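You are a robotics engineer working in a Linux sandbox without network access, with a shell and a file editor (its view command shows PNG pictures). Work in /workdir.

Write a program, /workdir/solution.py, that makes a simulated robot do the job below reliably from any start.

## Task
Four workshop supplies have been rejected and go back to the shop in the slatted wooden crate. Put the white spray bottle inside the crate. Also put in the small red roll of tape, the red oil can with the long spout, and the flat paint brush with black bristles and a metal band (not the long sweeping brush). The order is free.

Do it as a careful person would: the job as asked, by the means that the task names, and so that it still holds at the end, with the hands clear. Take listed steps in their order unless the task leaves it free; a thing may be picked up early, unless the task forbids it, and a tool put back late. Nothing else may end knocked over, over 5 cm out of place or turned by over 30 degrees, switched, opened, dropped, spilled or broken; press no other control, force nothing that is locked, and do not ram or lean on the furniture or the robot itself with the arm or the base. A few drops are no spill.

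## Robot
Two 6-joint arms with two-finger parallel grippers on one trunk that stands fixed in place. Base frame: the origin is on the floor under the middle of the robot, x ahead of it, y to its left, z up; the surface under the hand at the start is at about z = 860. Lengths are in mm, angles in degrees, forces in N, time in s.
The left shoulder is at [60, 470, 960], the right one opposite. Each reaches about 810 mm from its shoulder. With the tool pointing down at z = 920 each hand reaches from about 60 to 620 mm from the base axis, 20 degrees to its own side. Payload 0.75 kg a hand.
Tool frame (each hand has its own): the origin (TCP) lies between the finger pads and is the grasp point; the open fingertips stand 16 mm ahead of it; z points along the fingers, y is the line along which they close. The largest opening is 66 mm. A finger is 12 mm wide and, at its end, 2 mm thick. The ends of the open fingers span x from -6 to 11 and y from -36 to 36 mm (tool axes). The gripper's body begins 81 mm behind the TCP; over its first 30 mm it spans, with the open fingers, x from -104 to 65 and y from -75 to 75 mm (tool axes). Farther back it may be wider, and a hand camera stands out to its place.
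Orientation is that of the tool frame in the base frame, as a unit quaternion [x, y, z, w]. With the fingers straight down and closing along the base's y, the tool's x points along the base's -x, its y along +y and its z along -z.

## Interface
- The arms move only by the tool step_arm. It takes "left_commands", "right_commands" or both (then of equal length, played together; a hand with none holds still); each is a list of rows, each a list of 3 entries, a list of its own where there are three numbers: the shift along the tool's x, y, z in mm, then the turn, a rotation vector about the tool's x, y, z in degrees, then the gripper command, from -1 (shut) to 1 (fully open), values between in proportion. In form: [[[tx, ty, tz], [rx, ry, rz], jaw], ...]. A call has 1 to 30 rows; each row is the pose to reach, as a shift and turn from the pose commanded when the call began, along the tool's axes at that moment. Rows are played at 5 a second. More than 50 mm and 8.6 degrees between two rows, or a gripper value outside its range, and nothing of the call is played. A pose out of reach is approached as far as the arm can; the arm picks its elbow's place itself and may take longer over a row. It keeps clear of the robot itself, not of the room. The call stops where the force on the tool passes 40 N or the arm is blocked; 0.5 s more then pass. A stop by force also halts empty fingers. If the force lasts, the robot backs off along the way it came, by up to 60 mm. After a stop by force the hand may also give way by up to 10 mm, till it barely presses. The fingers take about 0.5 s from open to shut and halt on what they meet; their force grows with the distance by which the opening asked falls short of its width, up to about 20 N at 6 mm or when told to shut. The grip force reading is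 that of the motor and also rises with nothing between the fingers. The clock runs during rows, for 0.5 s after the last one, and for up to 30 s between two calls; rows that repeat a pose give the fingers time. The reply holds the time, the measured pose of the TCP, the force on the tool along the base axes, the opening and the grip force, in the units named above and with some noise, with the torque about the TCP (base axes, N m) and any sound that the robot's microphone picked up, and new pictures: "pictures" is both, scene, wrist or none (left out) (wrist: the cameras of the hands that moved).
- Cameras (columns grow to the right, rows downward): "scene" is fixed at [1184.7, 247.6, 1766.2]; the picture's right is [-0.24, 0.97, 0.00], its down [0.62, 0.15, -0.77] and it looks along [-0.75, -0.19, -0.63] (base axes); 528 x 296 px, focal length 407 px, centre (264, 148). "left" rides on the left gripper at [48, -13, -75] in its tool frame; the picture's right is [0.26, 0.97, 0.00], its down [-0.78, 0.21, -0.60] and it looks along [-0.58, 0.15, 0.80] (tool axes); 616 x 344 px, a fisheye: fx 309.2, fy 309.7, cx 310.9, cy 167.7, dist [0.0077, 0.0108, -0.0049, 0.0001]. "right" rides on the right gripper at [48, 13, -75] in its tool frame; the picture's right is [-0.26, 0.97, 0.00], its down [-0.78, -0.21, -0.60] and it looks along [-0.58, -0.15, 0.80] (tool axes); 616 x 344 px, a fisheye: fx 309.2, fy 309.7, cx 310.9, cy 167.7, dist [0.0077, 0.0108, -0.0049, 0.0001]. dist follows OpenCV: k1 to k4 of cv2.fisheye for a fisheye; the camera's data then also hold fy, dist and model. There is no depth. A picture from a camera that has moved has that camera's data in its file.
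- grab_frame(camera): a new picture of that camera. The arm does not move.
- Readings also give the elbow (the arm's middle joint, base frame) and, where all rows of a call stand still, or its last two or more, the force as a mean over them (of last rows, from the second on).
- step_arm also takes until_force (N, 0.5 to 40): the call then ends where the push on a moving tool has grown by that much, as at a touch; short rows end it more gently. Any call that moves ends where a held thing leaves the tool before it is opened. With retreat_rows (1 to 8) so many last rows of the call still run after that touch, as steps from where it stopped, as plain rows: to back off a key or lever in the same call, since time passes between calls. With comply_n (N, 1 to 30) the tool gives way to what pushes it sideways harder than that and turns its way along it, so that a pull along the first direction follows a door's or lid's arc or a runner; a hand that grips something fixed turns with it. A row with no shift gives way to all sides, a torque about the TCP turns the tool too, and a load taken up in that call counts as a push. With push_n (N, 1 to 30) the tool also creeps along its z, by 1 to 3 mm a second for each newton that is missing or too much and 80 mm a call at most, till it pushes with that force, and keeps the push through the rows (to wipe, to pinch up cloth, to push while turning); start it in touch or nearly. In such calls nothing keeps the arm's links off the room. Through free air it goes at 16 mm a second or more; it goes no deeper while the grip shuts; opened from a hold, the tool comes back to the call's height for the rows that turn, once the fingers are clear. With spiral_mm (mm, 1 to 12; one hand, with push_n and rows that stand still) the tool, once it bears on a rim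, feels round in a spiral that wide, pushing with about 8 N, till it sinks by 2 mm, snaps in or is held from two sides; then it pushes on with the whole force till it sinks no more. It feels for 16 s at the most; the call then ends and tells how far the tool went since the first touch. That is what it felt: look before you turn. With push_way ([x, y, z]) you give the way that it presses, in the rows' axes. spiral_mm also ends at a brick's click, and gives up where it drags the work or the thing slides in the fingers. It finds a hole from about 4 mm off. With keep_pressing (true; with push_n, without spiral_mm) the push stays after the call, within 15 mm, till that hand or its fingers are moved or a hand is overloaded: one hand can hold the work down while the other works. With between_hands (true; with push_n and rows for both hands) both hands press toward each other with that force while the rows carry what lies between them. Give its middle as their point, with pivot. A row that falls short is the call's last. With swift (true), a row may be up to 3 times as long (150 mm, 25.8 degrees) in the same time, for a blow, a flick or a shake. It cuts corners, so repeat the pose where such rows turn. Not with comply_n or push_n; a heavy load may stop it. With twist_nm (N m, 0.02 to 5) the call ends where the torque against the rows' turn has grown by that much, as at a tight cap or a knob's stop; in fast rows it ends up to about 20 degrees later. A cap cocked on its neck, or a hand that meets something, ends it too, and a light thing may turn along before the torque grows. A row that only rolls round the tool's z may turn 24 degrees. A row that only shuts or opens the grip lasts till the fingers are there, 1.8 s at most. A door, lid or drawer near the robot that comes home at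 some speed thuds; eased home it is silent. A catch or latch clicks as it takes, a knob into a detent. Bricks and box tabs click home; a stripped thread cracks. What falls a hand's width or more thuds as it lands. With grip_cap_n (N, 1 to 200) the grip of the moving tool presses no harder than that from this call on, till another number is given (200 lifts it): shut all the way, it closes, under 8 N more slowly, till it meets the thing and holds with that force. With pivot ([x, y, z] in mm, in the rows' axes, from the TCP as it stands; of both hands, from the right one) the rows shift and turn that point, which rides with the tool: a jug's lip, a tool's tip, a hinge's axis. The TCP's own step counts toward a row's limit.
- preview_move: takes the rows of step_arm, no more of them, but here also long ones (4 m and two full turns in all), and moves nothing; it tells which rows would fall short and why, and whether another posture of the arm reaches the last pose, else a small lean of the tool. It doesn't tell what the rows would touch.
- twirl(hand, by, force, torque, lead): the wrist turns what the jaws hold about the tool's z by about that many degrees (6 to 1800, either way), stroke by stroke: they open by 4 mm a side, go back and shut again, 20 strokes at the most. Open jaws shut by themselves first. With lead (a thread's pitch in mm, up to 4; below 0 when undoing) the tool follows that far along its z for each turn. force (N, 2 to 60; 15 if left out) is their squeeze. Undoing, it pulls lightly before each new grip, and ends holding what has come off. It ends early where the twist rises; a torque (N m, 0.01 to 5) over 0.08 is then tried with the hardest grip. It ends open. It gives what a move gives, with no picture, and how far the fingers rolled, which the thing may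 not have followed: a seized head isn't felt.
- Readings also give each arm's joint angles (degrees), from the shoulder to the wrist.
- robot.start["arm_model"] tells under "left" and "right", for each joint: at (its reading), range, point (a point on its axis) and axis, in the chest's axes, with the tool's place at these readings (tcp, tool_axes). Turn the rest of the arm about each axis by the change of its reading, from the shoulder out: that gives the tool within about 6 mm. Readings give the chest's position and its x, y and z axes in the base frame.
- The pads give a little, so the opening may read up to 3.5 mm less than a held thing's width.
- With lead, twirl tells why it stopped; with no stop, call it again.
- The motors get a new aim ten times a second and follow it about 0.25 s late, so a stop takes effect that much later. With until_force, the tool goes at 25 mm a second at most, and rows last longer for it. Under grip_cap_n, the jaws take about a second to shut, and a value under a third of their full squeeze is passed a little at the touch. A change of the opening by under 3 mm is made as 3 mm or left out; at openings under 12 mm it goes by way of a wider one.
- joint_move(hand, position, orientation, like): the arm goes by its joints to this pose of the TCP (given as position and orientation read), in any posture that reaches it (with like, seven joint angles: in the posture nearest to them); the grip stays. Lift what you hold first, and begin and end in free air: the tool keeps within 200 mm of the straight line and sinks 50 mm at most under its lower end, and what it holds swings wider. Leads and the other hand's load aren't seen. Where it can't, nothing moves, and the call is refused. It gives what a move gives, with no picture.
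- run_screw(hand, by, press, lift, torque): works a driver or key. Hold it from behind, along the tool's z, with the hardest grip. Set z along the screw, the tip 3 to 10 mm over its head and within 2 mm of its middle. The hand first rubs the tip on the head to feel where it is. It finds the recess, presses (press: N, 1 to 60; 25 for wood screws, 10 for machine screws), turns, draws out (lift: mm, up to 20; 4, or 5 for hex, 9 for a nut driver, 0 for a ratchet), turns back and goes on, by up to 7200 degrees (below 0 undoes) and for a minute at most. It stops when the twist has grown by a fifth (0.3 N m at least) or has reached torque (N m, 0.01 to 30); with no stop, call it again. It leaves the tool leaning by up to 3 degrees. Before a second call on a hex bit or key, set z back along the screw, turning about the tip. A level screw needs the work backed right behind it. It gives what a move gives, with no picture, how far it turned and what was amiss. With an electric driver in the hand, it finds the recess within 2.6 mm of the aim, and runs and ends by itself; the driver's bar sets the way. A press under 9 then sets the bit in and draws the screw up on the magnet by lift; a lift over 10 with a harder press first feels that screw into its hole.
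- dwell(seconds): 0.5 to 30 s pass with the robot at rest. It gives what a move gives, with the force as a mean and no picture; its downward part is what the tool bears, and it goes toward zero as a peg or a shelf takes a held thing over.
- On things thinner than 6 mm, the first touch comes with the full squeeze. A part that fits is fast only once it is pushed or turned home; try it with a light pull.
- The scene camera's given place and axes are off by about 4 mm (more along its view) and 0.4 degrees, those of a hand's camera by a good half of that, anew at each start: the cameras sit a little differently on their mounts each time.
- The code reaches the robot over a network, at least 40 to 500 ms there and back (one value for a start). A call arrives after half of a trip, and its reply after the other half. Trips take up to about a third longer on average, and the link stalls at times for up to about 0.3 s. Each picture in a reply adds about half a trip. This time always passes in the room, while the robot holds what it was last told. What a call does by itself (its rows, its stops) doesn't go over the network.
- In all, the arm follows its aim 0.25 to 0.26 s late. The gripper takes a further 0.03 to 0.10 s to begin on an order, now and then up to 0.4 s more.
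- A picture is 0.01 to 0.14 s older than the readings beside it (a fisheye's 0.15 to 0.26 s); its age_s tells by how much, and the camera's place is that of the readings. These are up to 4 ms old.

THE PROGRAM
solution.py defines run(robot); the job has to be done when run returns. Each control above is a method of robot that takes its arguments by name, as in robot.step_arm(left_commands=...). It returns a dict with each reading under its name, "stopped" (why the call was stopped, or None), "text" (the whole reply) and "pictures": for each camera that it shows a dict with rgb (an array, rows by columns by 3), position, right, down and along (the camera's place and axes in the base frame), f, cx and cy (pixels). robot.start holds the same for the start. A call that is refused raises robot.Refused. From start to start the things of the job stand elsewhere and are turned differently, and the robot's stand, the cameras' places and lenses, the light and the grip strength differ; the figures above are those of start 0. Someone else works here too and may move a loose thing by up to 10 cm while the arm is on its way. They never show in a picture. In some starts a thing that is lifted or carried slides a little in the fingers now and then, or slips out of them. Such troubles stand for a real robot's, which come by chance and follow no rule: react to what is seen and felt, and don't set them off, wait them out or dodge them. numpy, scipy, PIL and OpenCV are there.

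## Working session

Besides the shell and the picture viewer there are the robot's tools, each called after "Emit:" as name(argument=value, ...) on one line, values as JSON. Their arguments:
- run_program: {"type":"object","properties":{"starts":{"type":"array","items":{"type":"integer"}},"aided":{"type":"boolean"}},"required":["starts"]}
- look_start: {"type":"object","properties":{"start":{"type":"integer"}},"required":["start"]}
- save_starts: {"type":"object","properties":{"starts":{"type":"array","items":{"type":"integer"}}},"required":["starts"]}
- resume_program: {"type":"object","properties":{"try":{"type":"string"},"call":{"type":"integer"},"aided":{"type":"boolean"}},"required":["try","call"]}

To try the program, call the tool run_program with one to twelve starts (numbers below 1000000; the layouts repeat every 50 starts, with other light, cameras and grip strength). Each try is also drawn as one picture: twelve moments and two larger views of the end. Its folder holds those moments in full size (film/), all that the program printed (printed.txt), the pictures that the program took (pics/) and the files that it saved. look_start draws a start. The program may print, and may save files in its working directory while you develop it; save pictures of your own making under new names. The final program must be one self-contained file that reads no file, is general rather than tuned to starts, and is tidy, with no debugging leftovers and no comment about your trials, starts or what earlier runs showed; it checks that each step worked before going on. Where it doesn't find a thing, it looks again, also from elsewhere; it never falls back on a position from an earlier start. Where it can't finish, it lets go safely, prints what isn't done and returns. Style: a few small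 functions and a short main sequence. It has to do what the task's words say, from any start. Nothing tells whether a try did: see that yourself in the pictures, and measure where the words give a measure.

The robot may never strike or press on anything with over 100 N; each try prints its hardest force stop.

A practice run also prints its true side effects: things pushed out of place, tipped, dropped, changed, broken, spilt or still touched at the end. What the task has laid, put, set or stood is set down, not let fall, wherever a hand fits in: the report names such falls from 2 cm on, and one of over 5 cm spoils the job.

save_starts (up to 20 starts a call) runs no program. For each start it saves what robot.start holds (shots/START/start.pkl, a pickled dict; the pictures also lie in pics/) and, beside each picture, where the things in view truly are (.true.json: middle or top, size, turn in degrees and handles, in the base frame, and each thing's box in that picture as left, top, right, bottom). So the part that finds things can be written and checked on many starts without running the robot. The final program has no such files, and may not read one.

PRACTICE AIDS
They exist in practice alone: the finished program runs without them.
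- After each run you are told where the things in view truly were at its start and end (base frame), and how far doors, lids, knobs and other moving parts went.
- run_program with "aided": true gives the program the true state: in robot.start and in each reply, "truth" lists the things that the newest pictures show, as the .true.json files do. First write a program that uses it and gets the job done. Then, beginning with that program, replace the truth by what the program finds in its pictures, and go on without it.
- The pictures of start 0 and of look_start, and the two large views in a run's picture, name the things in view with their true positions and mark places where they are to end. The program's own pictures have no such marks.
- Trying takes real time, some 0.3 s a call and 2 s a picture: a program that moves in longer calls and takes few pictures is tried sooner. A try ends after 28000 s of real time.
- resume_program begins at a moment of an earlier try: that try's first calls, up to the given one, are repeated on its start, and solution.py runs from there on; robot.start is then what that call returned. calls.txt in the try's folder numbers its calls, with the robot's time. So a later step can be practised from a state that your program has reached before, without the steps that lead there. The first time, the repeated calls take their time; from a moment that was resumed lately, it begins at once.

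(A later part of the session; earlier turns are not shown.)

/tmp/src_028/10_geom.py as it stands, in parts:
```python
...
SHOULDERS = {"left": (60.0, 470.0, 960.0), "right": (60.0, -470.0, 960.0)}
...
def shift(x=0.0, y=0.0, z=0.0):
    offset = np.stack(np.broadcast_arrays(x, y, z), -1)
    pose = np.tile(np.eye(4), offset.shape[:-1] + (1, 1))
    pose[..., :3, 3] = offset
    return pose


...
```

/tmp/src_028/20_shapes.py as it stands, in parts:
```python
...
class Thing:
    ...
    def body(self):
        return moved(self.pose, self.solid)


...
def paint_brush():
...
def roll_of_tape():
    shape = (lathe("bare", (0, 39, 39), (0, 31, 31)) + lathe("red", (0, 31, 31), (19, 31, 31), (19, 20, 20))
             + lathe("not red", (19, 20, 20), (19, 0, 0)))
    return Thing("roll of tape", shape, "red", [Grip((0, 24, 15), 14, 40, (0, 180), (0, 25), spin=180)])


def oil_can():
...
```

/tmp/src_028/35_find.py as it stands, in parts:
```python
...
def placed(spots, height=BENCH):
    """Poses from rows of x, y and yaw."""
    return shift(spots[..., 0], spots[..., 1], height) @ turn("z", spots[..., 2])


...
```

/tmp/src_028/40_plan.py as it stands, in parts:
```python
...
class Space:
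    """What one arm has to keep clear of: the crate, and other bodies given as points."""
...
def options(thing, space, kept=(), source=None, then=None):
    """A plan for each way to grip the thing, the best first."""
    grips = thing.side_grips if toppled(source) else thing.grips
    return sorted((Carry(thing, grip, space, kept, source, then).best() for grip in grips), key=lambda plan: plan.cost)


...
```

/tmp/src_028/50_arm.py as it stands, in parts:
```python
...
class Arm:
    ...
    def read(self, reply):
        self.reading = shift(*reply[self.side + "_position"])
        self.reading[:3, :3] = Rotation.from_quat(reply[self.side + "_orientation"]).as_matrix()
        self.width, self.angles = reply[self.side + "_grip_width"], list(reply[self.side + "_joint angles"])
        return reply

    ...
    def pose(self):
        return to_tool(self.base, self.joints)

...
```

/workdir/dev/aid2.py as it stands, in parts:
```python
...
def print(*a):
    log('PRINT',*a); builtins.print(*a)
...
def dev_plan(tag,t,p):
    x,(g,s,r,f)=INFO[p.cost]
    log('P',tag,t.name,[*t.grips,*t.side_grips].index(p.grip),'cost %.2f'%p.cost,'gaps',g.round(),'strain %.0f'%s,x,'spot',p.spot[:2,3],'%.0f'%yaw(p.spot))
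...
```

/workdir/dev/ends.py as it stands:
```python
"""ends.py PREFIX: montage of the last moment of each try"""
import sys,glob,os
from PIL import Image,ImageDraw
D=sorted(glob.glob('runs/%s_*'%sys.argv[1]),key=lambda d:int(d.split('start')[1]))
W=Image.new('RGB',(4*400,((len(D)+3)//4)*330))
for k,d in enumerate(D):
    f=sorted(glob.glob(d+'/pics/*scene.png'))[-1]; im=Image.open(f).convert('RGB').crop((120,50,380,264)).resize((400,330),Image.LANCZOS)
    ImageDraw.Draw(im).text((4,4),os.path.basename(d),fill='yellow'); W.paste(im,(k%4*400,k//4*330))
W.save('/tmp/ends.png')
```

```bash
cd /workdir && sed -n 800,1212p solution.py
```

```text
            found += [space.distance(points), 2 * (points[..., 2].min(1) - BENCH - 15)]
        return np.column_stack(found)

    def off_line(joints):
        misses = to_tool(space.base, joints)[:, :3, 3] - np.tile(line, (7, 1))
        return np.c_[misses * (0.02, 0.02, 0.04), comfort(joints)]

    def cramped(joints):
        return np.c_[np.sqrt(crowding(gaps(joints))), comfort(joints)]

    corners = to_tool(space.base, np.array([start, start, goal, goal]))[:, :3, 3]
    corners[1:3, 2] = np.maximum(corners[1:3, 2], height)
    lengths = np.linalg.norm(np.diff(corners, axis=0), axis=1)
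    count = int(8 + lengths.sum() / 30 + np.abs(goal - start).max() / 20)
    line = resample(corners, count, lengths)
    heavy = bool(thing and thing.tall)
    path = relax(np.linspace(start, goal, count), off_line, 25, True)
    path = relax(path, off_line, 12 * heavy, True, path[:, 2].argmin())
    for _ in range(4):
        path = resample(path, count, travel(space.base, path))
        path[1:-1] = (path[:-2] + 2 * path[1:-1] + path[2:]) / 4
        path = relax(path, cramped, 8, False, heavy * path[:, 2].argmin())
    dense = resample(path, 4 * count, np.ones(count - 1))
    return path, crowding(gaps(dense).min(1)).max() + 0.2 * strain(dense).sum(1).max()


def route(space, start, goal, opening, heights, thing=None, hold=None):
    """The roomiest of the arches of these heights, the earlier ones preferred, and how cramped it is."""
    paths, costs = zip(*[arch(space, start, goal, opening, height, thing, hold) for height in heights])
    return paths[np.argmin(costs + 0.03 * np.arange(len(costs)))], min(costs)


# Moving an arm

FRICTION = np.array([0.19, 0.3, 0.17, 0.2, 0.25, 0.25])
LONGEST_ROW = 33.0


def lag(path, load):
    """Degrees by which each joint trails its command along a path, through weight and through friction."""
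    slopes = np.sin(np.radians(np.cumsum(path[1:, [1, 2, 4]], axis=1))) * (UPPER_ARM, FOREARM, HAND)
    levers = np.cumsum(slopes[:, ::-1], axis=1)[:, ::-1] / 500
    sag = np.zeros_like(path[1:])
    sag[:, [1, 2, 4]] = (levers - levers[:, 2:] * (0.75, 0.7, 0)) * (1.15, 0.8, 0.4) + load * levers * (0.6, 0.4, 1.2)
    return (FRICTION + 0.65 * np.abs(sag)) * np.tanh(np.diff(path, axis=0) / 0.15) - sag


class Mishap(Exception):
    """A step did not work out."""


class Stopped(Mishap):
    """The robot cut a move short."""


class Arm:
    """One arm, moved along joint paths. Its joints are the read ones plus the offsets found by calibration."""

    def __init__(self, robot, side):
        self.robot, self.side = robot, side
        self.base = self.stand = shift(*SHOULDERS[side])
        self.offsets, self.trim, self.opening, self.load = np.zeros(6), np.zeros(6), WIDEST, 0.0
        self.read(robot.start)
        self.mount, self.seat = inv(self.reading) @ camera_pose(robot.start["pictures"][side]), np.eye(4)
        self.anchor()

    def read(self, reply):
        self.reading = shift(*reply[self.side + "_position"])
        self.reading[:3, :3] = Rotation.from_quat(reply[self.side + "_orientation"]).as_matrix()
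        self.width, self.angles = reply[self.side + "_grip_width"], list(reply[self.side + "_joint angles"])
        return reply

    @property
    def joints(self):
        return to_joints(self.stand, self.reading) + self.offsets

    @property
    def pose(self):
        return to_tool(self.base, self.joints)

    def camera(self, read_joints):
        return to_tool(self.base, read_joints + self.offsets) @ self.mount @ self.seat

    def look(self):
        self.read(self.robot.dwell(seconds=0.7))
        return View(self.robot.grab_frame(camera=self.side)["pictures"][self.side], self)

    def anchor(self):
        """Makes the present pose the commanded one, which the rows of later calls count from."""
        self.aim, self.trim = self.reading, np.zeros(6)
        self.read(self.robot.joint_move(hand=self.side, position=self.aim[:3, 3].tolist(), like=self.angles,
                                        orientation=Rotation.from_matrix(self.aim[:3, :3]).as_quat().tolist()))

    def play(self, aims):
        """Plays tool poses as rows, with the fingers at their present opening."""
        for first in range(0, len(aims), 20):
            steps = inv(self.aim) @ aims[first:first + 20]
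            turns = Rotation.from_matrix(steps[:, :3, :3]).as_rotvec(degrees=True)
            rows = [[step[:3, 3].tolist(), rotation.tolist(), 2 * self.opening / WIDEST - 1]
                    for step, rotation in zip(steps, turns)]
            try:
                reply = self.read(self.robot.step_arm(**{self.side + "_commands": rows}))
            except self.robot.Refused as refusal:
                raise Stopped(refusal) from refusal
            self.aim = self.aim @ steps[-1]
            if reply["stopped"]:
                self.aim = self.reading
                raise Stopped(reply["stopped"])
            if "out of reach" in reply["text"]:
                with suppress(self.robot.Refused):
                    self.anchor()

    def lead(self, path):
        """Plays a path's knots as rows, leading each joint by what friction and weight hold it back."""
        aims = np.r_[[to_joints(self.stand, self.aim)], path[1:] - self.offsets + lag(path, self.load) + self.trim]
        rows = np.ceil(travel(self.base, aims) / LONGEST_ROW + 1e-6)
        self.play(to_tool(self.stand, resample(aims, int(rows.sum()) + 1, rows)[1:]))
        self.trim = np.clip(0.8 * self.trim + 0.6 * (path[-1] - self.joints), -1, 1)

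    def follow(self, path, pace=25, tries=5):
        """Goes along a joint path from its nearest point, pace mm a row, and takes it up again after a stop."""
        path = resample(np.array(path), 8 * len(path), np.ones(len(path) - 1))
        lengths = travel(self.base, path)
        path = resample(path, int(lengths.sum() / pace) + 3, lengths)
        for left in reversed(range(tries)):
            try:
                return self.lead(path[np.abs(path[:-1] - self.joints).sum(1).argmin():])
            except Stopped:
                if not left or self.width < 4:
                    raise
                if travel(self.base, np.array([self.joints, path[-1]])) < 16:
                    return

    def slide(self, goal):
        """Moves the tool slowly and straight to a pose, giving up at the first stop."""
        self.follow(to_joints(self.base, between(self.pose, goal, 6)), 12, 1)

    def grip(self, opening):
        """Opens or shuts the fingers. Where they catch on what lies below, it tries again a little higher."""
        self.opening, aim = opening, self.aim
        for rise in (0, 2, 4):
            with suppress(Stopped):
                return self.play(np.array([shift(z=rise) @ aim] * 3))
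        raise Stopped("the fingers are blocked")


# The job

VIEWPOINTS = np.array([(0, -5, 68, 0, 117, 0), (37, -4, 68, 0, 116, 82), (6, -25, 72, 18, 104, 118),
                       (13, 24, 34, 0, 118, 105), (-52, 22, 24, 30, 116, 60), (-33, 22, 32, -10, 108, 30),
                       (-60, 12, 44, 10, 105, -30), (-52, 22, 24, -30, 116, -60), (-35, 11, 34, 10, 106, -133),
                       (-20, -4, 51, -30, 114, -111), (-21, -29, 86, -21, 105, -37)], float)
MIRROR = {"left": 1, "right": (-1, 1, 1, -1, 1, -1)}
HOME = VIEWPOINTS[0]
PATIENCE = 9  # attempts for each thing
OVERPASSES = RIM + np.array([45, 115, -25])


def tour(arm, viewpoints):
    """Takes a picture from each of these postures, high above the bench, and comes home."""
    views, arm.opening = [], WIDEST
    for joints in viewpoints:
        arm.follow([arm.joints, joints], 30)
        views.append(arm.look())
    arm.follow([arm.joints, HOME], 30)
    return views


def check_held(arm, thing, grip):
    if not max(4, grip.width - 8) < arm.width < grip.width + 12:
        raise Mishap(f"the {thing.name} is not in the fingers")


class Job:
    """What is known of the bench, and the steps of the job."""

    def __init__(self, robot):
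        self.robot, self.things = robot, [paint_brush(), roll_of_tape(), oil_can(), spray_bottle()]
        self.arms = [Arm(robot, side) for side in SHOULDERS]
        self.crate, self.clutter, self.felt, self.views, self.scene_seat = None, None, [], [], np.eye(4)
        self.random, self.surveyed = np.random.default_rng(0), False

    def waiting(self):
        return [thing for thing in self.things if not (thing.packed and thing.seen) and thing.tries < PATIENCE]

    def others(self, thing):
        return [other for other in self.things if other is not thing and other.pose is not None]

    def space(self, arm, without=None):
        bodies = [other.body() for other in self.others(without)]
        return Space(arm.base, self.crate, [self.clutter, *self.felt, *bodies])

    def finder(self, thing):
        return Finder(thing, self.crate, self.others(thing))

    def inside(self, pose):
        return pose is not None and depth_inside(self.crate, pose[:3, 3]) > 0

    def arms_for(self, thing):
        return self.arms if self.inside(thing.pose) else [self.arms[int(thing.pose[1, 3] < self.crate[1, 3])]]

    def scene(self, skew=np.eye(4)):
        view = View(self.robot.grab_frame(camera="scene")["pictures"]["scene"])
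        view.pose = skew @ self.scene_seat @ view.pose
        return view

    def go_home(self, arm):
        if self.crate is not None and np.abs(arm.joints - HOME).max() > 5:
            arm.follow(route(self.space(arm), arm.joints, HOME, arm.opening, OVERPASSES + 45)[0])

    def survey(self):
        """Looks over the bench with both hands, from other places each time, and finds what is on it."""
        again, self.surveyed = self.surveyed, True
        for thing in self.waiting():
            thing.tries += 2 * (again and not thing.seen)
        for arm in self.arms:
            self.go_home(arm)
        viewpoints = VIEWPOINTS + self.random.uniform(-1, 1, VIEWPOINTS.shape) * (5, 0, 0, 5, 0, 15) * again
        tours = [tour(arm, viewpoints * MIRROR[arm.side]) for arm in self.arms]
        self.views = sum(tours, [])
        self.align(tours)
        scene = self.scene()
        for thing in sorted(self.things, key=lambda thing: -len(thing.solid)):
            self.locate(thing, self.views, scene, 60 if thing.packed and thing.seen else np.inf)
        self.clutter = find_clutter(self.views, self.crate, [thing.body() for thing in self.others(None)])

    def align(self, tours):
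        """Calibrates the arms, and moves their frames and the scene camera's so that all see the crate in one place."""
        crates = []
        for arm, views in zip(self.arms, tours):
            score, crate = find_crate(views, calibrate(arm, views))
            if score < 1.3:
                raise Mishap("the crate is not plainly in sight")
            crates.append(crate)
        middle = np.mean(crates, axis=0)
        self.crate = placed(np.r_[middle[:2, 3], heading(middle)])
        for arm, crate in zip(self.arms, crates):
            arm.base = self.crate @ inv(crate) @ arm.base
        for view in self.views:
            view.place()
        offset = placed(crate_offset(self.scene(), self.crate), 0)
        self.scene_seat = self.crate @ inv(self.crate @ offset) @ self.scene_seat

    def search(self, thing, views, rests, reach):
        """Looks for a thing within reach of its believed place, passing over patches that belong to the others."""
        marks = [other.pose @ other.middle for other in self.others(thing) if other.mark == thing.mark]
        guesses = [] if thing.pose is None else [thing.pose]

        def allowed(spot):
            return (100 < spot[0] < 690 and abs(spot[1]) < 850 and all(apart(spot, mark) > 42 for mark in marks)
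                    and all(apart(spot, guess @ thing.middle) < reach for guess in guesses))

        return self.finder(thing).find(views, rests, allowed, guesses)

    def locate(self, thing, views, scene, reach):
        """Takes the thing's place from the views, if two or more show it, and notes the scene camera's error there."""
        finder = self.finder(thing)
        pose, sightings = self.search(thing, views + [scene], thing.rests, reach)
        thing.seen = len(sightings) > 1 or thing.seen and thing.packed
        if len(sightings) > 1:
            thing.pose, thing.packed = pose, thing.packed and self.inside(pose)
            seeming = finder.refine([scene], pose, 8)
            if finder.sightings([scene], seeming):
                thing.skew = shift(*np.clip((pose - seeming)[:3, 3], -20, 20))

    def watch(self, arm, thing):
        """Checks on the way to a thing that it is still there, and takes a flat thing's exact place.

        Where the thing was found in its old place after an alarm, the next alarm needs stronger evidence.
        """
        finder, views, believed = self.finder(thing), [arm.look(), self.scene(thing.skew)], thing.pose[:3, 3]
        pose, sightings = self.search(thing, views, thing.rests[:1], 150)
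        doubt = 3 ** sum(apart(place, believed) < 10 for place in thing.alarms)
        best, near = finder.fit(views, pose), apart(pose[:3, 3], believed) < 12 * doubt
        if sightings and not near and best > max(finder.fit(views, thing.pose) / 0.6, 1500):
            thing.pose, thing.alarms = pose, thing.alarms + [believed]
            raise Mishap(f"the {thing.name} seems to have been moved")
        fit, area = finder.agreement(views[0], thing.pose)
        if area > 1500 * doubt and fit < 0 and not (near and best > 1500):
            thing.alarms.append(believed)
            raise Mishap(f"the {thing.name} seems to be gone from its place")
        if (toppled(thing.pose) or not thing.tall) and fit > max(0.3 * area, 800):
            thing.pose = finder.refine(views[:1], thing.pose, 6)

    def watch_crate(self):
        offset = crate_offset(self.scene(), self.crate)
        if np.hypot(*offset[:2]) > 20:
            for thing in self.things:
                thing.seen = False
            raise Mishap("the crate has been moved")

    def way(self, arm, thing, plan, hold):
        """The path of a carry between its two lifts, and how cramped it is. It stays low unless it crosses the rim."""
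        heights = [BENCH] * int(self.inside(plan.spot) == self.inside(thing.pose)) + [*OVERPASSES + hold[2, 3]]
        start, goal = raised(arm.base, thing.pose @ hold, 40), raised(arm.base, plan.release @ hold, 35)
        return route(self.space(arm, thing), start, goal, plan.grip.width, heights, thing, hold)

    def plan(self, arm, thing):
        """Plans a carry into the crate with room left for the tall things, or first one to turn or raise the thing."""
        kept, packed = [], [other.body() for other in self.others(thing) if other.packed]
        for other in self.others(thing):
            if other.tall and not other.packed:
                room = Space(self.arms_for(other)[0].base, self.crate, packed)
                kept.append(moved(options(other, room, kept)[0].spot, other.solid))
        space = self.space(arm, thing)
        plans = [] if toppled(thing.pose) else options(thing, space, kept, thing.pose)
        if not plans or plans[0].cost > 1.4 and thing.tries < PATIENCE - 3:
            ideal = options(thing, space, kept)[0]
            if not plans or ideal.cost < plans[0].cost - 0.5:
                plans += options(thing, space, (), thing.pose, ideal.hold)
        least = min(plan.cost for plan in plans)
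        plans = [plan for plan in plans if plan.cost < least + 0.6]
        if toppled(thing.pose) or len(plans) == 1:
            return min(plans, key=lambda plan: plan.cost)
        return min(plans, key=lambda plan: plan.cost + self.way(arm, thing, plan, plan.hold)[1])

    def take(self, arm, thing, plan):
        """Goes to the thing, looking twice on the way, and grips it. Gives the hold that it has got."""
        goal = to_joints(arm.base, thing.pose @ plan.hold @ shift(z=-STANDOFF))
        path, _ = route(self.space(arm), arm.joints, goal, WIDEST, OVERPASSES + 45)
        halt = np.searchsorted(np.cumsum(travel(arm.base, path)), travel(arm.base, path).sum() - 110)
        for part in (path[:halt + 1], path[halt:]):
            if len(part) > 1:
                arm.follow(part)
                self.watch(arm, thing)
        arm.opening = plan.grip.opening
        try:
            arm.slide(thing.pose @ plan.hold @ shift(z=-15))
            arm.slide(thing.pose @ plan.hold)
        except Stopped:
            self.felt.append(moved(arm.pose, np.array([(0, side * arm.opening / 2, 22) for side in (1, -1)])))
            raise
        arm.grip(0)
        check_held(arm, thing, plan.grip)
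        arm.load, self.felt = float(thing.tall), []
        return inv(thing.pose) @ arm.pose

    def bring(self, arm, thing, plan, hold):
        """Lifts the held thing, carries it over and lowers it onto its spot. If the way is blocked, it puts it back."""
        start, goal = arm.joints, to_joints(arm.base, plan.release @ hold)
        path, _ = self.way(arm, thing, plan, hold)
        top = path[1:-1, 2].argmin() + 1
        try:
            for leg, pace in (([start, path[0]], 12), (path[:top + 1], 25), (path[top:], 25), ([path[-1], goal], 12)):
                arm.follow(leg, pace)
                check_held(arm, thing, plan.grip)
        except Stopped:
            check_held(arm, thing, plan.grip)
            arm.follow([*path[::-1], start], 15, 12)
            raise
        thing.pose, thing.packed = plan.spot, self.inside(plan.spot)

    def stand_up(self, arm, thing, plan, hold):
        """Raises a toppled thing until it stands on its spot."""
        arm.follow(to_joints(arm.base, np.array(list(rising(thing, plan.spot, 16))) @ hold), 15)
        check_held(arm, thing, plan.grip)
        arm.slide(plan.spot @ hold)
        thing.pose, arm.load = plan.spot, 0.0
        arm.grip(min(plan.grip.opening + 10, WIDEST))

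    def withdraw(self, arm, thing, grip):
        """Lets go, backs out and looks where the thing is now, from the postures that show its place best."""
        arm.load = 0.0
        arm.grip(max(arm.opening, grip.opening))
        backed = to_joints(arm.base, arm.pose @ shift(z=-STANDOFF - 10))
        arm.follow([arm.joints, backed if grip.hooked else raised(arm.base, arm.pose, 45)], 12)
        views, fingers = [], slice(2 * len(FINGER_BALLS))
        if arm.opening == WIDEST or self.space(arm, thing).gaps(arm.joints[None], WIDEST)[0, fingers].min() > 10:
            arm.grip(WIDEST)
            views.append(arm.look())
        self.go_home(arm)
        known = [view for view in self.views if view.arm is arm]
        best = sorted(known, key=lambda view: self.finder(thing).agreement(view, thing.pose)[1])[-3:]
        views += tour(arm, [view.joints + arm.offsets for view in known if view in best])
        self.locate(thing, views, self.scene(), 150)
        thing.seen &= thing.packed or not toppled(thing.pose)

    def carry(self, thing):
        """One attempt to bring a thing on. Whatever happens, it ends with the hand open and a new look at the thing."""
        thing.tries, thing.seen = thing.tries + 1, False
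        arm, plan = min(((arm, self.plan(arm, thing)) for arm in self.arms_for(thing)), key=lambda pair: pair[1].cost)
        if plan.cost > 12:
            raise Mishap(f"there is no room to take the {thing.name} to its place")
        try:
            hold = self.take(arm, thing, plan)
            self.watch_crate()
            (self.stand_up if toppled(thing.pose) else self.bring)(arm, thing, plan, hold)
        finally:
            self.withdraw(arm, thing, plan.grip)

    def state(self, thing):
        if thing.packed:
            return "is in the crate" if thing.seen else "was set down in the crate, but could NOT be seen there"
        if self.inside(thing.pose):
            return "fell into the crate and is NOT set down"
        return "is NOT known to be in the crate"


def run(robot):
    job = Job(robot)
    while job.waiting():
        try:
            if all(thing.seen for thing in job.waiting()):
                job.carry(job.waiting()[0])
            else:
                job.survey()
        except (Mishap, robot.Refused) as trouble:
            print("Setback:", trouble)
    for arm in job.arms:
        with suppress(Mishap, robot.Refused):
            job.go_home(arm)
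    for thing in job.things:
        print(f"The {thing.name} {job.state(thing)}.")
```

```bash
cd /workdir && python dev/ends.py 030; ls dev; cat dev/mk.sh; cat dev/res.py
```

```text
aid.py
aid2.py
an1.py
an2.py
ba.py
ba2.py
ba3.py
ba4.py
ba5.py
ba6.py
ba7.py
base0.py
cmp2.py
cs.py
cs2.py
drop.py
ds.py
ds2.py
ds3.py
ds4.py
e1.py
e2.py
e3.py
e4.py
e5.py
e6.py
ends.py
f1.py
f2.py
f3.py
f4.py
f5.py
f6.py
fm.py
fr.py
fr2.py
g1.py
kin0.py
l1.py
l2.py
l3.py
l4.py
l5.py
l6.py
lg.sh
lib0.py
mk.sh
n1.py
n2.py
n3.py
n4.py
new35.py
nm.py
o1.py
o2.py
o3.py
plan1.py
plan10.py
plan11.py
plan2.py
plan3.py
plan4.py
plan5.py
plan6.py
plan7.py
plan8.py
plan9.py
reg.py
reg2.py
rep.sh
replay.py
res.py
rp2.py
same.py
selfgap.py
sh.py
skip.py
sl.py
stops.py
t1.py
t2.py
t3.py
tour.py
tour2.py
tour3.py
u1.py
u2.py
u3.py
u4.py
vis0.py
vis1.py
vis2.py
vis3.py
vis4.py
vis5.py
zfree.py
#!/bin/bash
# mk.sh        -> logging build;  mk.sh final -> clean build
cd /workdir
if [ "$1" = final ]; then cat src/[1-6]*.py | grep -v '# DEV$' > solution.py; else cat src/[1-6]*.py dev/aid2.py "$@" > solution.py; fi
python -m pyflakes solution.py 2>/dev/null | head; python -c "import ast;ast.parse(open('/workdir/solution.py').read())"
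_survey=Job.survey
def survey(self):
    first=not self.surveyed; _survey(self)
    if first:
        for t in self.things: t.packed=self.inside(t.pose) and not toppled(t.pose)
Job.survey=survey
```

View /tmp/ends.png

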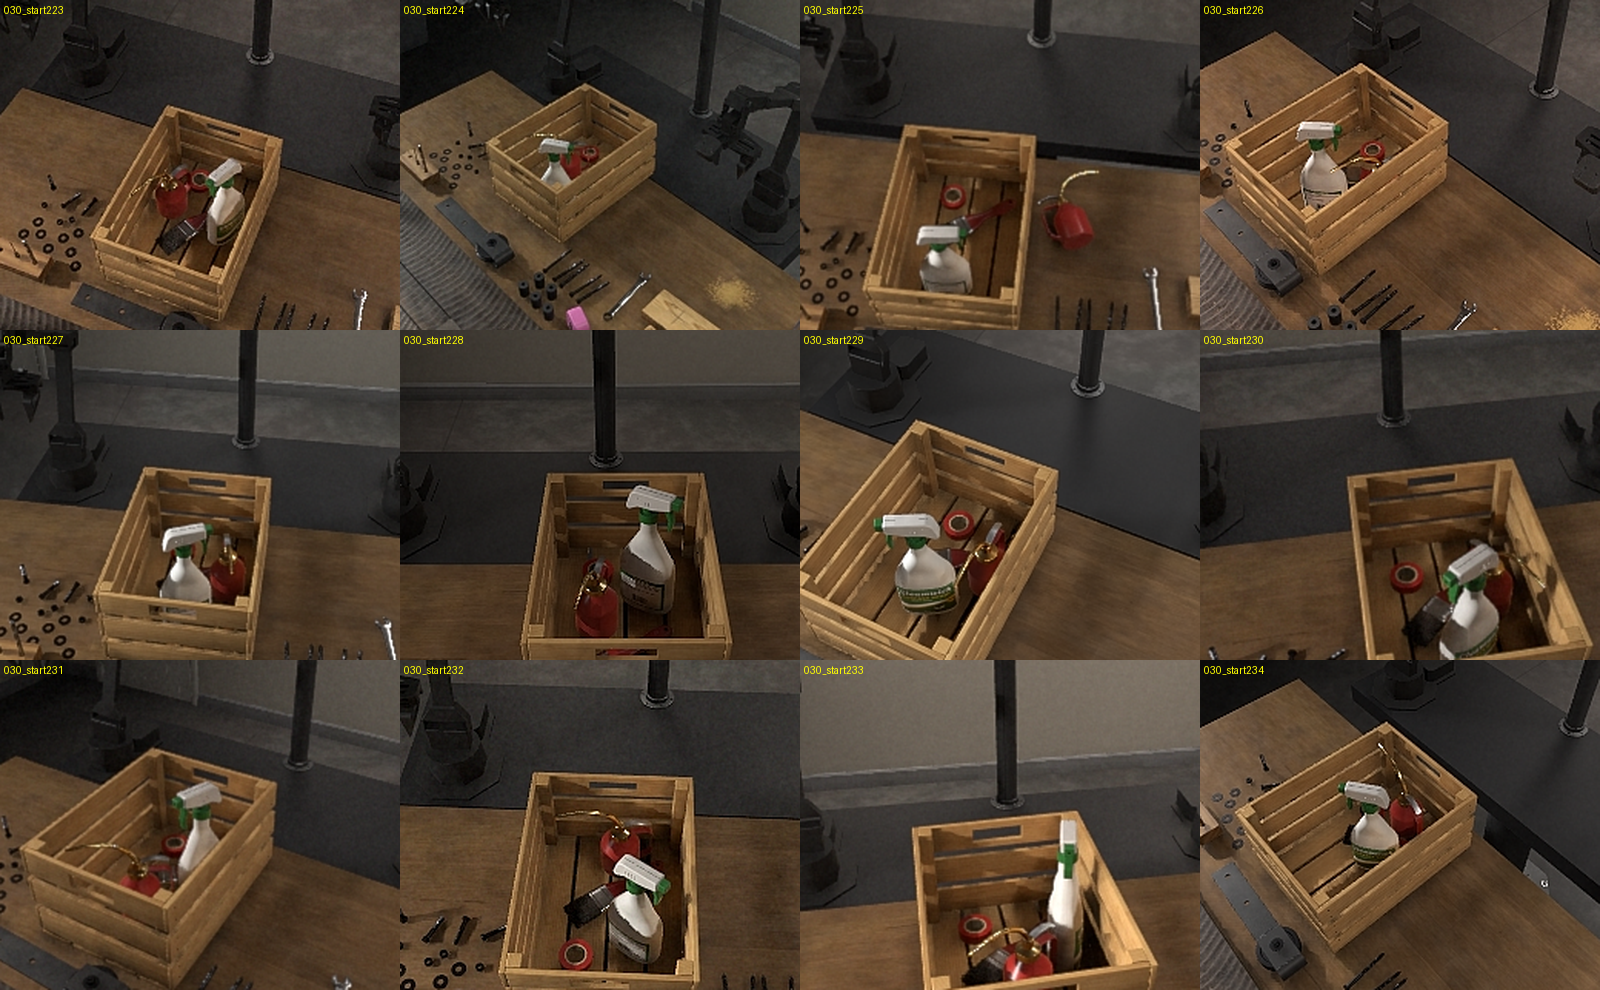

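```bash
cd /workdir && ls runs | tail -30; ls runs/031_start225 2>/dev/null; cat runs/031_start225/printed.txt | cut -c1-220 | tail -120; cat runs/030_start225/printed.txt
```

```text
028_start207
028_start208
028_start209
028_start210
028_start46
029_start211
029_start212
029_start213
029_start214
029_start215
029_start216
029_start217
029_start218
029_start219
029_start220
029_start221
029_start222
030_start223
030_start224
030_start225
030_start226
030_start227
030_start228
030_start229
030_start230
030_start231
030_start232
030_start233
030_start234
031_start225
calls.txt
film
film.png
log.pkl
log.txt
pics
printed.txt
solution.py
Setback: the crate has been moved
Setback: stopped in row 3 (left hand): the force on the tool passed its limit at 40 N (the readings are from after the stop); the commanded pose is now the measured one
Setback: stopped in row 3 (left hand): the force on the tool passed its limit at 40 N (the readings are from after the stop); the commanded pose is now the measured one
The paint brush is in the crate.
The roll of tape is in the crate.
The oil can is NOT known to be in the crate.
The spray bottle is in the crate.
Setback: the paint brush is not in the fingers
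Setback: the oil can is not in the fingers
Setback: the oil can seems to have been moved
Setback: the oil can is not in the fingers
The paint brush is in the crate.
The roll of tape is in the crate.
The oil can is NOT known to be in the crate.
The spray bottle is in the crate.
```

```bash
cd /workdir && cut -c1-230 runs/031_start225/log.txt | head -120; cat dev/aid2.py
```

```text
T spray bottle [327.0, -374.0, 995.0] -37.0 0 [860.0, 1130.0]
T wooden crate [520.0, -90.0, 965.0] -180.0 0 [860.0, 1070.0]
T insulating tape [393.0, -134.0, 881.0] 64.0 0 [872.0, 891.0]
T oil can [368.0, 133.0, 898.0] -55.0 80 [797.0, 999.0]
T paint brush [452.0, -74.0, 880.0] -55.0 0 [872.0, 889.0]
   #1 joint_move left 0 t 580.6 p [ 305.1  472.9 1202.1] f [-0.8  0.   4.2] w 65.9 0.0  
   #2 joint_move right 0 t 581.6 p [ 296.7 -467.8 1198.8] f [ 0.6 -0.5  3.2] w 65.9 0.1  
   #3 step_arm left 2 t 582.8 p [ 300.4  470.9 1201.2] f [-7.7  1.7 -9. ] w 65.9 0.1  
   #5 grab_frame {'camera': 'left'}
   #6 step_arm left 9 t 587.3 p [ 258.   619.1 1197.1] f [-5.  -5.1 -6.8] w 65.9 0.0  
   #8 grab_frame {'camera': 'left'}
   #9 step_arm left 11 t 592.2 p [ 233.5  548.3 1273. ] f [ 5.1  1.8 13.9] w 65.9 0.0  
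   #11 grab_frame {'camera': 'left'}
   #12 step_arm left 10 t 596.9 p [ 441.   558.3 1199.5] f [-20.2  -4.9 -20.1] w 65.9 0.1  
   #14 grab_frame {'camera': 'left'}
   #15 step_arm left 15 t 602.6 p [ 363.8  224.9 1275.7] f [ -2.1   3.8 -13.6] w 65.9 0.1  
   #17 grab_frame {'camera': 'left'}
   #18 step_arm left 8 t 607.0 p [ 394.2  215.1 1229.3] f [ 16.1 -10.8  18.5] w 65.9 0.0  
   #20 grab_frame {'camera': 'left'}
   #21 step_arm left 9 t 611.4 p [ 277.2  162.3 1241.5] f [ 10.4 -15.7  19.6] w 65.9 0.0  
   #23 grab_frame {'camera': 'left'}
   #24 step_arm left 8 t 615.8 p [ 219.8  119.8 1278.2] f [-6.1  6.  -8.3] w 65.9 0.0  
   #26 grab_frame {'camera': 'left'}
   #27 step_arm left 18 t 622.1 p [ 378.4  285.9 1299.8] f [11.6 -9.6 19.7] w 65.9 0.1  
   #29 grab_frame {'camera': 'left'}
   #30 step_arm left 8 t 626.5 p [ 259.9  300.3 1299.1] f [ 7.7 -6.8 12. ] w 65.9 0.1  
   #32 grab_frame {'camera': 'left'}
   #33 step_arm left 11 t 631.4 p [ 182.8  349.2 1213.2] f [ 6.5  0.8 12.8] w 65.9 0.0  
   #35 grab_frame {'camera': 'left'}
   #36 step_arm left 8 t 635.7 p [ 299.   468.7 1200.5] f [ -9.8  -1.8 -15.7] w 65.9 0.1  
   #37 step_arm right 2 t 636.9 p [ 301.9 -470.8 1198.8] f [ 1.1 -0.8 -8. ] w 65.9 0.0  
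   #39 grab_frame {'camera': 'right'}
   #40 step_arm right 9 t 641.4 p [ 257.3 -617.7 1199.3] f [0.3 1.  5.9] w 65.9 0.0  
   #42 grab_frame {'camera': 'right'}
   #43 step_arm right 11 t 646.3 p [ 233.3 -549.4 1274.1] f [ 5.5  0.5 13.5] w 65.9 0.1  
   #45 grab_frame {'camera': 'right'}
   #46 step_arm right 10 t 651.1 p [ 442.6 -555.3 1199.7] f [-20.9   5.  -20.6] w 65.9 0.1  
   #48 grab_frame {'camera': 'right'}
   #49 step_arm right 15 t 656.9 p [ 365.3 -227.6 1273.9] f [-0.1 -0.3 -8.8] w 65.9 0.1  
   #51 grab_frame {'camera': 'right'}
   #52 step_arm right 8 t 661.2 p [ 391.6 -215.4 1235.1] f [6.2 6.  9.9] w 65.9 0.0  
   #54 grab_frame {'camera': 'right'}
   #55 step_arm right 8 t 665.7 p [ 277.1 -160.6 1239.8] f [ 9.8 14.5 17.4] w 65.9 0.0  
   #57 grab_frame {'camera': 'right'}
   #58 step_arm right 8 t 670.0 p [ 220.5 -119.8 1278.7] f [ -7.4  -8.7 -11.5] w 65.9 0.1  
   #60 grab_frame {'camera': 'right'}
   #61 step_arm right 18 t 676.3 p [ 378.2 -286.5 1298.7] f [13.3 10.1 22.9] w 65.9 0.0  
   #63 grab_frame {'camera': 'right'}
   #64 step_arm right 8 t 680.6 p [ 260.5 -300.7 1298.6] f [ 9.2  5.8 16.3] w 65.9 0.0  
   #66 grab_frame {'camera': 'right'}
   #67 step_arm right 12 t 685.7 p [ 181.6 -348.4 1212.3] f [ 5.   1.6 12.6] w 65.9 0.0  
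   #69 grab_frame {'camera': 'right'}
   #70 step_arm right 8 t 690.0 p [ 299.8 -470.9 1200.6] f [ -9.4   1.7 -15.7] w 65.9 0.1  
S left 3.13 [516.6 -89.5 855.3] [ 0.   0.3 -0.1  0.2  1.5  0.3]
S right 3.4 [524.9 -95.  860.9] [ 0.  -0.3  0.  -1.3 -0.7  2.4]
   #71 grab_frame {'camera': 'scene'}
CRATE [520.8 -92.3] -0.1 scene [-2.3 -1.7] [0.78, 0.76] cpu 14
   #72 grab_frame {'camera': 'scene'}
F locate spray bottle [ 331.6 -379.3  860. ] -37 err [ 1.8 -1.3] 0  seen 8  0.63/81 0.68/75 0.49/104 0.80/63 0.62/43 0.75/32
skew [ 8.6 -0. ]
F locate oil can [461.8 153.6 899. ] -57 LYING z[-84. -54.   0.] x[ 54. -84.   0.]  seen 10  0.85/85 0.83/87 0.73/95 0.81/83 0.73/83 0.70/86
skew [7.4 0.4]
F locate paint brush [450.8 -73.5 872. ] -56 err [-2.   2.6] -0  seen 7  0.67/72 0.62/54 0.65/47 0.69/43 0.58/45 0.74/30
skew [0.6 0.8]
F locate roll of tape [ 393.  -136.2  872. ] -60 err [-0.6 -0.2] -124  seen 5  0.82/35 0.74/34 0.73/21 0.81/19 0.84/17 -
skew [4.1 1. ]
P ideal oil can 2 cost 3.27 gaps [ 3. 16. 12.  0.] strain 4 [ 0.6 36.5  0.  -0.2  0.8 -0.2  0.   0. ] spot [494.1 -15.7] 151
P option oil can 4 cost 8.10 gaps [66. -7. 39. 87. 78. -4. 28.  8. 62. 93. 90. 10. inf] strain 1 [  0.5 -67.3 110.   -1.    0.9  -0.4   0.    0. ] spot [303.9 298.6] -78
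P option oil can 3 cost 8.69 gaps [21. -7. 36. 22. 14. -4. 25.  9. 57. 67. 43.  9. inf] strain 1 [  0.5  67.3 110.   -1.    0.5  -0.5   0.    0. ] spot [307.5 230.3] -85
P plan oil can 4 cost 8.10 gaps [66. -7. 39. 87. 78. -4. 28.  8. 62. 93. 90. 10. inf] strain 1 [  0.5 -67.3 110.   -1.    0.9  -0.4   0.    0. ] spot [303.9 298.6] -78
gaps [-4, -4, -4] [1.49, 1.49, 1.49]
   #73 step_arm left 20 t 737.2 p [291.4 187.2 954.4] f [ 2.4 -2.3  7.1] w 65.9 0.0  
   #74 step_arm left 2 t 738.4 p [286.4 162.1 951. ] f [-5.  12.4 -1.1] w 65.9 0.0  
   #76 grab_frame {'camera': 'left'}
   #77 grab_frame {'camera': 'scene'}
F watch oil can [461.5 156.2 899. ] -59 LYING z[-85. -52.   0.] x[ 52. -85.   0.] d [-0.3  2.6] seen 2 rel 1.00 0.73/40 0.81/97
   #78 step_arm left 6 t 743.6 p [306.7  89.6 943.7] f [-11.8  15.2   2.4] w 65.1 0.1  
T wooden crate [522.0, -93.0, 965.0] -180.0 0 [860.0, 1070.0]
T insulating tape [395.0, -137.0, 881.0] 64.0 0 [872.0, 891.0]
T paint brush [454.0, -77.0, 880.0] -55.0 0 [872.0, 889.0]
   #80 grab_frame {'camera': 'left'}
   #81 grab_frame {'camera': 'scene'}
F watch oil can [463.3 156.  899. ] -57 LYING z[-84. -55.   0.] x[ 55. -84.   0.] d [-13.2  -4. ] seen 1 rel 0.82 0.44/72 0.81/96
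   #82 step_arm left 7 t 749.1 p [346.   77.  924.2] f [-24.5  14.2   6.9] w 40.2 0.3  
T wooden crate [541.0, -104.0, 965.0] 179.0 0 [860.0, 1070.0]
T insulating tape [412.0, -145.0, 881.0] 63.0 0 [872.0, 891.0]
T oil can [370.0, 129.0, 895.0] -56.0 83 [806.0, 984.0]
T paint brush [473.0, -87.0, 880.0] -56.0 0 [872.0, 889.0]
   #83 step_arm left 4 t 750.7 p [355.9  75.7 907.3] f [-23.   10.5   8.6] w 40.2 0.4  
T wooden crate [549.0, -108.0, 965.0] 178.0 0 [860.0, 1070.0]
T insulating tape [420.0, -147.0, 881.0] 62.0 0 [872.0, 891.0]
T paint brush [482.0, -90.0, 880.0] -57.0 0 [872.0, 889.0]
M at [ -8.5 -10.    4.8]
   #84 step_arm left 3 t 752.5 p [357.8  77.  905. ] f [-17.7   5.1  10.1] w 8.2 32.9  
T oil can [379.0, 124.0, 895.0] -49.0 84 [807.0, 983.0]
   #85 grab_frame {'camera': 'scene'}
C [ 31.6 -19.4  -2.4] [0.67, 0.16]
   #86 step_arm left 3 t 754.8 p [358.3  77.  905. ] f [-18.4   5.5   8.8] w 40.2 0.1  
   #87 step_arm left 7 t 757.0 p [337.3  96.4 947.9] f [  8.9 -13.4  -2.2] w 40.2 0.0  
gaps [-9, -9, -9] [2.51, 2.51, 2.51]
   #88 step_arm left 20 t 763.4 p [ 352.4  347.5 1147.9] f [-0.5 -1.4 -9.2] w 40.2 0.1  
   #89 step_arm left 6 t 765.4 p [ 305.4  470.3 1201.3] f [ 0.8 -0.9 -9.4] w 40.2 0.1  
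   #90 step_arm left 15 t 769.2 p [ 440.7  559.6 1200. ] f [-20.3  -5.8 -20.8] w 65.9 0.1  
   #92 grab_frame {'camera': 'left'}
   #93 step_arm left 19 t 775.7 p [ 278.4  162.7 1241.8] f [ 10.2 -14.5  20. ] w 65.9 0.0  
   #95 grab_frame {'camera': 'left'}
   #96 step_arm left 16 t 781.6 p [ 257.3  301.1 1298.8] f [ 9.7 -5.1 14.3] w 65.9 0.0  
   #98 grab_frame {'camera': 'left'}
   #99 step_arm left 14 t 787.1 p [ 307.   468.8 1200. ] f [13.  -1.5 10.4] w 65.9 0.1  
   #100 grab_frame {'camera': 'scene'}
F locate oil can [466.7 155.7 899. ] -51 LYING z[-77. -63.   0.] x[ 63. -77.   0.] d [-22.8 -14. ] seen 4  0.80/86 0.71/89 0.84/87 0.80/94
skew [ 2.5 -0.2]
PRINT Setback: the crate has been moved
   #101 step_arm left 4 t 792.7 p [ 303.   444.3 1200.9] f [9.  1.2 5.3] w 65.9 0.1  
   #103 grab_frame {'camera': 'left'}
   #104 step_arm left 10 t 797.4 p [ 262.9  615.8 1199.5] f [-2.9 -3.7 -1. ] w 65.9 0.1  
   #106 grab_frame {'camera': 'left'}
   #107 step_arm left 10 t 802.1 p [ 229.9  562.3 1276.7] f [ 3.9  2.9 14.9] w 65.9 0.1  
   #109 grab_frame {'camera': 'left'}
   #110 step_arm left 10 t 806.8 p [ 445.   563.8 1199.9] f [-18.9  -5.4 -20.5] w 65.9 0.1  


import pickle, time, builtins
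np.set_printoptions(precision=1, suppress=True, linewidth=220)
NAMES={'roll of tape':('insulating tape',0),'paint brush':('paint brush',0),'oil can':('oil can',28),'spray bottle':('spray bottle',3.5)}
LOGF=None
def log(*a):
    global LOGF
    LOGF=LOGF or open('log.txt','w')
    builtins.print(*a,file=LOGF,flush=True)
def print(*a):
    log('PRINT',*a); builtins.print(*a)
class Spy:
    def __init__(s,robot):
        s.r=robot; s.start=robot.start; s.Refused=robot.Refused; s.T={}; s.L=[]; s.note(robot.start); s.t=0
        if len(s.start.get('pictures') or {})<3:
            s.start=dict(robot.dwell(seconds=.5)); s.start['pictures']={c:robot.grab_frame(camera=c)['pictures'][c] for c in ('left','right')}
    def note(s,r):
        for t in r.get('truth') or []:
            o=s.T.get(t['name'])
            if t['name'] in [v[0] for v in NAMES.values()]+['wooden crate'] and (not o or np.abs(np.subtract(t['centre'],o['centre'])).max()>2):
                log('T',t['name'],t['centre'],t['yaw'],t.get('tilt'),t['foot_top_z'])
            s.T[t['name']]=t
    def __getattr__(s,name):
        def call(**kw):
            r=getattr(s.r,name)(**kw); s.L.append((name,kw,r))
            side=kw.get('hand') or ('left' if 'left_commands' in kw else 'right')
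            if name=='dwell': pass
            elif side+'_position' in r:
                log('   #%d'%len(s.L),name,side,len(kw.get(side+'_commands',[])),'t',r['time'],'p',np.array(r[side+'_position']),'f',np.array(r[side+'_force']),'w',r[side+'_grip_width'],r[side+'_finger_force'],r['stopped'] or '',[l for l in r['text'].split('\n') if 'sound' in l or 'heard' in l] or '')
            else: log('   #%d'%len(s.L),name,kw)
            s.note(r)
            return r
        return call
    def save(s): pickle.dump((s.start,s.L),open('log.pkl','wb'))
def true_pose(T,name):
    k,dx=NAMES[name]; t=T[k]; return shift(*t['centre'][:2],t['foot_top_z'][0])@turn('z',t['yaw'])@shift(dx)
def true_crate(T):
    t=T['wooden crate']; return shift(*t['centre'][:2],860)@turn('z',(t['yaw']+90)%180-90)
def yaw(P): return np.degrees(np.arctan2(P[1,0],P[0,0]))
def wrap(a): return (a+180)%360-180
def dev_crate(job):
    log('CRATE',job.crate[:2,3],'%.1f'%yaw(job.crate),'scene',(job.scene_seat@job.crate-job.crate)[:2,3],crate_offset.info.round(2).tolist(),'cpu %.0f'%time.process_time())
def dev_found(job,tag,thing,views,pose):
    if pose is None: return log('F',tag,thing.name,None)
    T=job.robot.T; e=''
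    if NAMES[thing.name][0] in T and 'wooden crate' in T:
        G=job.crate@inv(true_crate(T))@true_pose(T,thing.name); e='err %s %.0f'%((pose-G)[:2,3],wrap(yaw(pose)-yaw(G)))
    F=job.finder(thing); A=[F.agreement(v,pose) for v in views]
    log('F',tag,thing.name,pose[:3,3],'%.0f'%yaw(pose),'LYING z%s x%s'%((100*pose[:3,2]).round(),(100*pose[:3,0]).round()) if toppled(pose) else e,'' if thing.pose is None else 'd %s'%(pose-thing.pose)[:2,3],'seen',len(F.sightings(views,pose)),'' if thing.pose is None or tag!='watch' else 'rel %.2f'%(F.fit(views,thing.pose)/(F.fit(views,pose)+1e-9)),
        ' '.join('%.2f/%d'%(f/a,a/100) if a>200 else '-' for f,a in (A if len(A)<5 else sorted(A,key=lambda x:-x[0])[:6])))
def dev_plan(tag,t,p):
    x,(g,s,r,f)=INFO[p.cost]
    log('P',tag,t.name,[*t.grips,*t.side_grips].index(p.grip),'cost %.2f'%p.cost,'gaps',g.round(),'strain %.0f'%s,x,'spot',p.spot[:2,3],'%.0f'%yaw(p.spot))
real_run=run
def run(robot):
    robot=Spy(robot)
    try: real_run(robot)
    except Exception as e:
        import traceback; log(traceback.format_exc()); print('crash',e)
    finally: log('cpu %.0f'%time.process_time()); robot.save()
```

```bash
cd /workdir && cat dev/selfgap.py; ls -t dev | head -12; grep -n "DEV$" src/*.py | head -40
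```

```text
import glob
for f in sorted(glob.glob('src/[1-6]*.py')): exec(compile(open(f).read(),f,'exec'))
np.set_printoptions(precision=0,suppress=True,linewidth=200)
def own(t,g,facing,lean,spin,skip):
    H=hold_of(g,facing,lean,spin); out=[]
    P=t.solid[np.linalg.norm(t.solid-g.point,axis=1)>skip]
    for back,op in ((0,g.opening),(15,g.opening),(30,g.opening),(50,66)):
        f=FINGER_BALLS+(0,op/2,0,0); B=np.r_[f,f*(1,-1,1,1),HAND_BALLS]
        out.append((cKDTree(P).query(moved(H@shift(z=-back),B[:,:3]))[0]-B[:,3]).min())
    return min(out)
t=oil_can(); g=t.side_grips[0]
leans=np.arange(45,140,10)
for facing,sg in ((180,1),(0,-1)):
    print('can facing',facing,'lean',leans)
    for spin in (0,30,60,90,110,120,130,140,150,180): print('%4d'%spin,np.array([own(t,g,facing,sg*l,spin,8) for l in leans]))
t=spray_bottle(); g=t.side_grips[0]
for facing in (90,):
    print('bottle',leans)
    for spin in (-45,-30,-15,0,15,30,45): print('%4d'%spin,np.array([own(t,g,facing,l,spin,22) for l in leans]))
selfgap.py
res.py
ends.py
zfree.py
u4.py
u3.py
u2.py
cs2.py
cmp2.py
aid2.py
reg2.py
u1.py
src/35_find.py:72:    crate_offset.info = np.r_[score(grid).max(), score(np.zeros((1, 3)))]  # DEV
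src/40_plan.py:18:INFO = {}  # DEV
src/40_plan.py:98:    INFO["seen"] = INFO.get("seen", [])[-1:] + [np.array(gaps)[:, 0]]  # DEV
src/40_plan.py:135:        INFO["strain"] = strains[0]  # DEV
src/40_plan.py:144:        INFO["spare"] = spare[0]  # DEV
src/40_plan.py:161:        self.cost(found.x[:, None])  # DEV
src/40_plan.py:162:        INFO[found.fun] = found.x, (np.r_[INFO["seen"][0], INFO["seen"][1], INFO["spare"]], INFO["strain"], 0, 0)  # DEV
src/40_plan.py:275:    INFO["gaps"] = INFO.get("gaps", [])[-3:] + [round(gaps(dense).min())]  # DEV
src/40_plan.py:282:    log("gaps", INFO["gaps"][-len(heights):], np.round(costs, 2).tolist())  # DEV
src/50_arm.py:88:        self.miss = (self.pose - to_tool(self.base, path[-1]))[:3, 3]  # DEV
src/60_job.py:88:            log("S", arm.side, round(score, 2), (arm.stand @ inv(arm.base) @ crate)[:3, 3], arm.offsets)  # DEV
src/60_job.py:100:        dev_crate(self)  # DEV
src/60_job.py:117:        dev_found(self, "locate", thing, views + [scene], pose)  # DEV
src/60_job.py:124:                log("skew", thing.skew[:2, 3])  # DEV
src/60_job.py:133:        dev_found(self, "watch", thing, views, pose)  # DEV
src/60_job.py:148:        log("C", offset, crate_offset.info.round(2).tolist())  # DEV
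src/60_job.py:171:            dev_plan("ideal", thing, ideal)  # DEV
src/60_job.py:176:        [dev_plan("option", thing, plan) for plan in plans]  # DEV
src/60_job.py:197:        log("M at", arm.miss)  # DEV
src/60_job.py:211:                log("M leg", arm.miss, arm.joints[1:3])  # DEV
src/60_job.py:248:        dev_plan("plan", thing, plan)  # DEV
```

```bash
cd /workdir && cat > dev/top1.py <<'EOF'
import glob,sys,time
for f in sorted(glob.glob('src/[1-6]*.py')): exec(compile(open(f).read(),f,'exec'))
exec(open('dev/aid2.py').read())
log=builtins.print
crate=placed(np.array([520.8,-92.3,-0.1]))
base=shift(*SHOULDERS['left'])
def lying(x,y,zx,zy,xx,xy):
    P=shift(x,y,899.); z=np.array([zx,zy,0.]); z/=np.linalg.norm(z); X=np.array([xx,xy,0.]); X/=np.linalg.norm(X)
    X=X-z*(X@z); X/=np.linalg.norm(X)
    P[:3,:3]=np.c_[X,np.cross(z,X),z]; return P
brush=paint_brush(); brush.pose=placed(np.array([450.8,-73.5,-56]),872)
tape=roll_of_tape(); tape.pose=placed(np.array([393,-136,0.]),872)
for spin in (110,130,145,160,180):
    t=oil_can(); t.pose=lying(461.8,153.6,-84,-54,54,-84)
    t.side_grips=[g._replace(spin=spin) for g in t.side_grips]
    space=Space(base,crate,[brush.body(),tape.body()])
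    ideal=options(t,space,())[0]
    print('spin',spin)
    for p in options(t,space,(),t.pose,ideal.hold):
        dev_plan('o',t,p); T=t.pose@p.hold; builtins.print('    tool z',(100*T[:3,2]).round(),'y',(100*T[:3,1]).round(),'p',T[:3,3])
EOF
python dev/top1.py; cat log.txt; rm -f log.txt
```

```text
PRINT spin 110
spin 110
P o oil can 4 cost 7.76 gaps [67. -6. 37. 87. 79. -4. 26.  9. 60. 93. 90. 10. inf] strain 1 [  0.5 -67.  110.   -1.    0.7  -0.4   0.    0. ] spot [304.2 272. ] -80
    tool z [ 44. -24. -86.] y [-16.  93. -34.] p [335.7  81.8 902.5]
P o oil can 3 cost 8.33 gaps [20. -6. 35. 22. 14. -3. 24.  9. 57. 67. 43.  9. inf] strain 1 [  0.6  67.  110.   -1.    0.5  -0.5   0.    0. ] spot [303.7 238.5] -84
    tool z [ 44. -24. -87.] y [ 16. -93.  34.] p [335.7  81.8 902.5]
PRINT spin 130
spin 130
P o oil can 4 cost 4.10 gaps [35. -4. 35. 85. 36.  9. 24. 26. 58. 93. 90. 10. inf] strain 1 [  0.4 -76.9 122.2  -0.9   0.9  -0.4   0.    0. ] spot [312.6 294.4] -74
    tool z [ 31. -47. -82.] y [-14.  83. -53.] p [336.2  82.7 902.3]
P o oil can 3 cost 4.67 gaps [21. -4. 30. 25. 15.  9. 19. 23. 54. 68. 45.  9. inf] strain 1 [  0.3  76.8 122.1  -0.8   0.9  -0.4   0.    0. ] spot [339.  291.9] -69
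    tool z [ 31. -47. -82.] y [ 14. -83.  53.] p [336.2  82.7 902.3]
PRINT spin 145
spin 145
P o oil can 4 cost 3.07 gaps [15. -0. 48. 65.  8. 31. 39. 30. 69. 84. 61. 13. inf] strain 0 [  0.3 -79.7 144.9  -0.9   1.   -0.5   0.    0. ] spot [311.5 313.1] -85
    tool z [ 31. -76. -57.] y [-10.  57. -82.] p [336.2  83.8 901.3]
P o oil can 3 cost 4.66 gaps [18. -4. 33. 23. 12. 10. 22. 26. 56. 61. 39.  9. inf] strain 1 [  0.9  78.1 122.9  -1.    0.6  -0.4   0.    0. ] spot [308.1 249.8] -80
    tool z [ 29. -49. -82.] y [ 14. -83.  54.] p [336.3  82.7 902.3]
PRINT spin 160
spin 160
P o oil can 4 cost 2.61 gaps [17.  1. 48. 67. 10. 25. 39. 29. 66. 80. 60. 12. inf] strain 1 [  0.1 -77.4 150.1  -0.7   1.   -0.4   0.    0. ] spot [348.3 312.4] -81
    tool z [ 36. -80. -49.] y [ -8.  49. -87.] p [336.   84.  900.9]
P o oil can 3 cost 4.66 gaps [21. -4. 31. 25. 15.  9. 20. 24. 55. 68. 45.  9. inf] strain 1 [  0.8  76.3 121.9  -0.7   0.9  -0.4   0.    0. ] spot [343.3 295.2] -69
    tool z [ 32. -47. -82.] y [ 14. -84.  53.] p [336.1  82.6 902.3]
PRINT spin 180
spin 180
P o oil can 4 cost 2.61 gaps [16.  1. 49. 66. 10. 25. 41. 29. 67. 80. 60. 12. inf] strain 1 [  0.3 -77.6 150.1  -0.6   1.   -0.5   0.    0. ] spot [364.7 310.6] -81
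    tool z [ 36. -80. -49.] y [ -8.  49. -87.] p [336.   84.  900.9]
P o oil can 3 cost 4.65 gaps [19. -4. 32. 23. 13.  9. 21. 25. 55. 65. 42.  9. inf] strain 1 [  0.1  77.  122.2  -0.9   0.7  -0.4   0.    0. ] spot [323.4 269.7] -75
    tool z [ 31. -47. -82.] y [ 14. -83.  53.] p [336.2  82.7 902.3]cat: log.txt: No such file or directory
```

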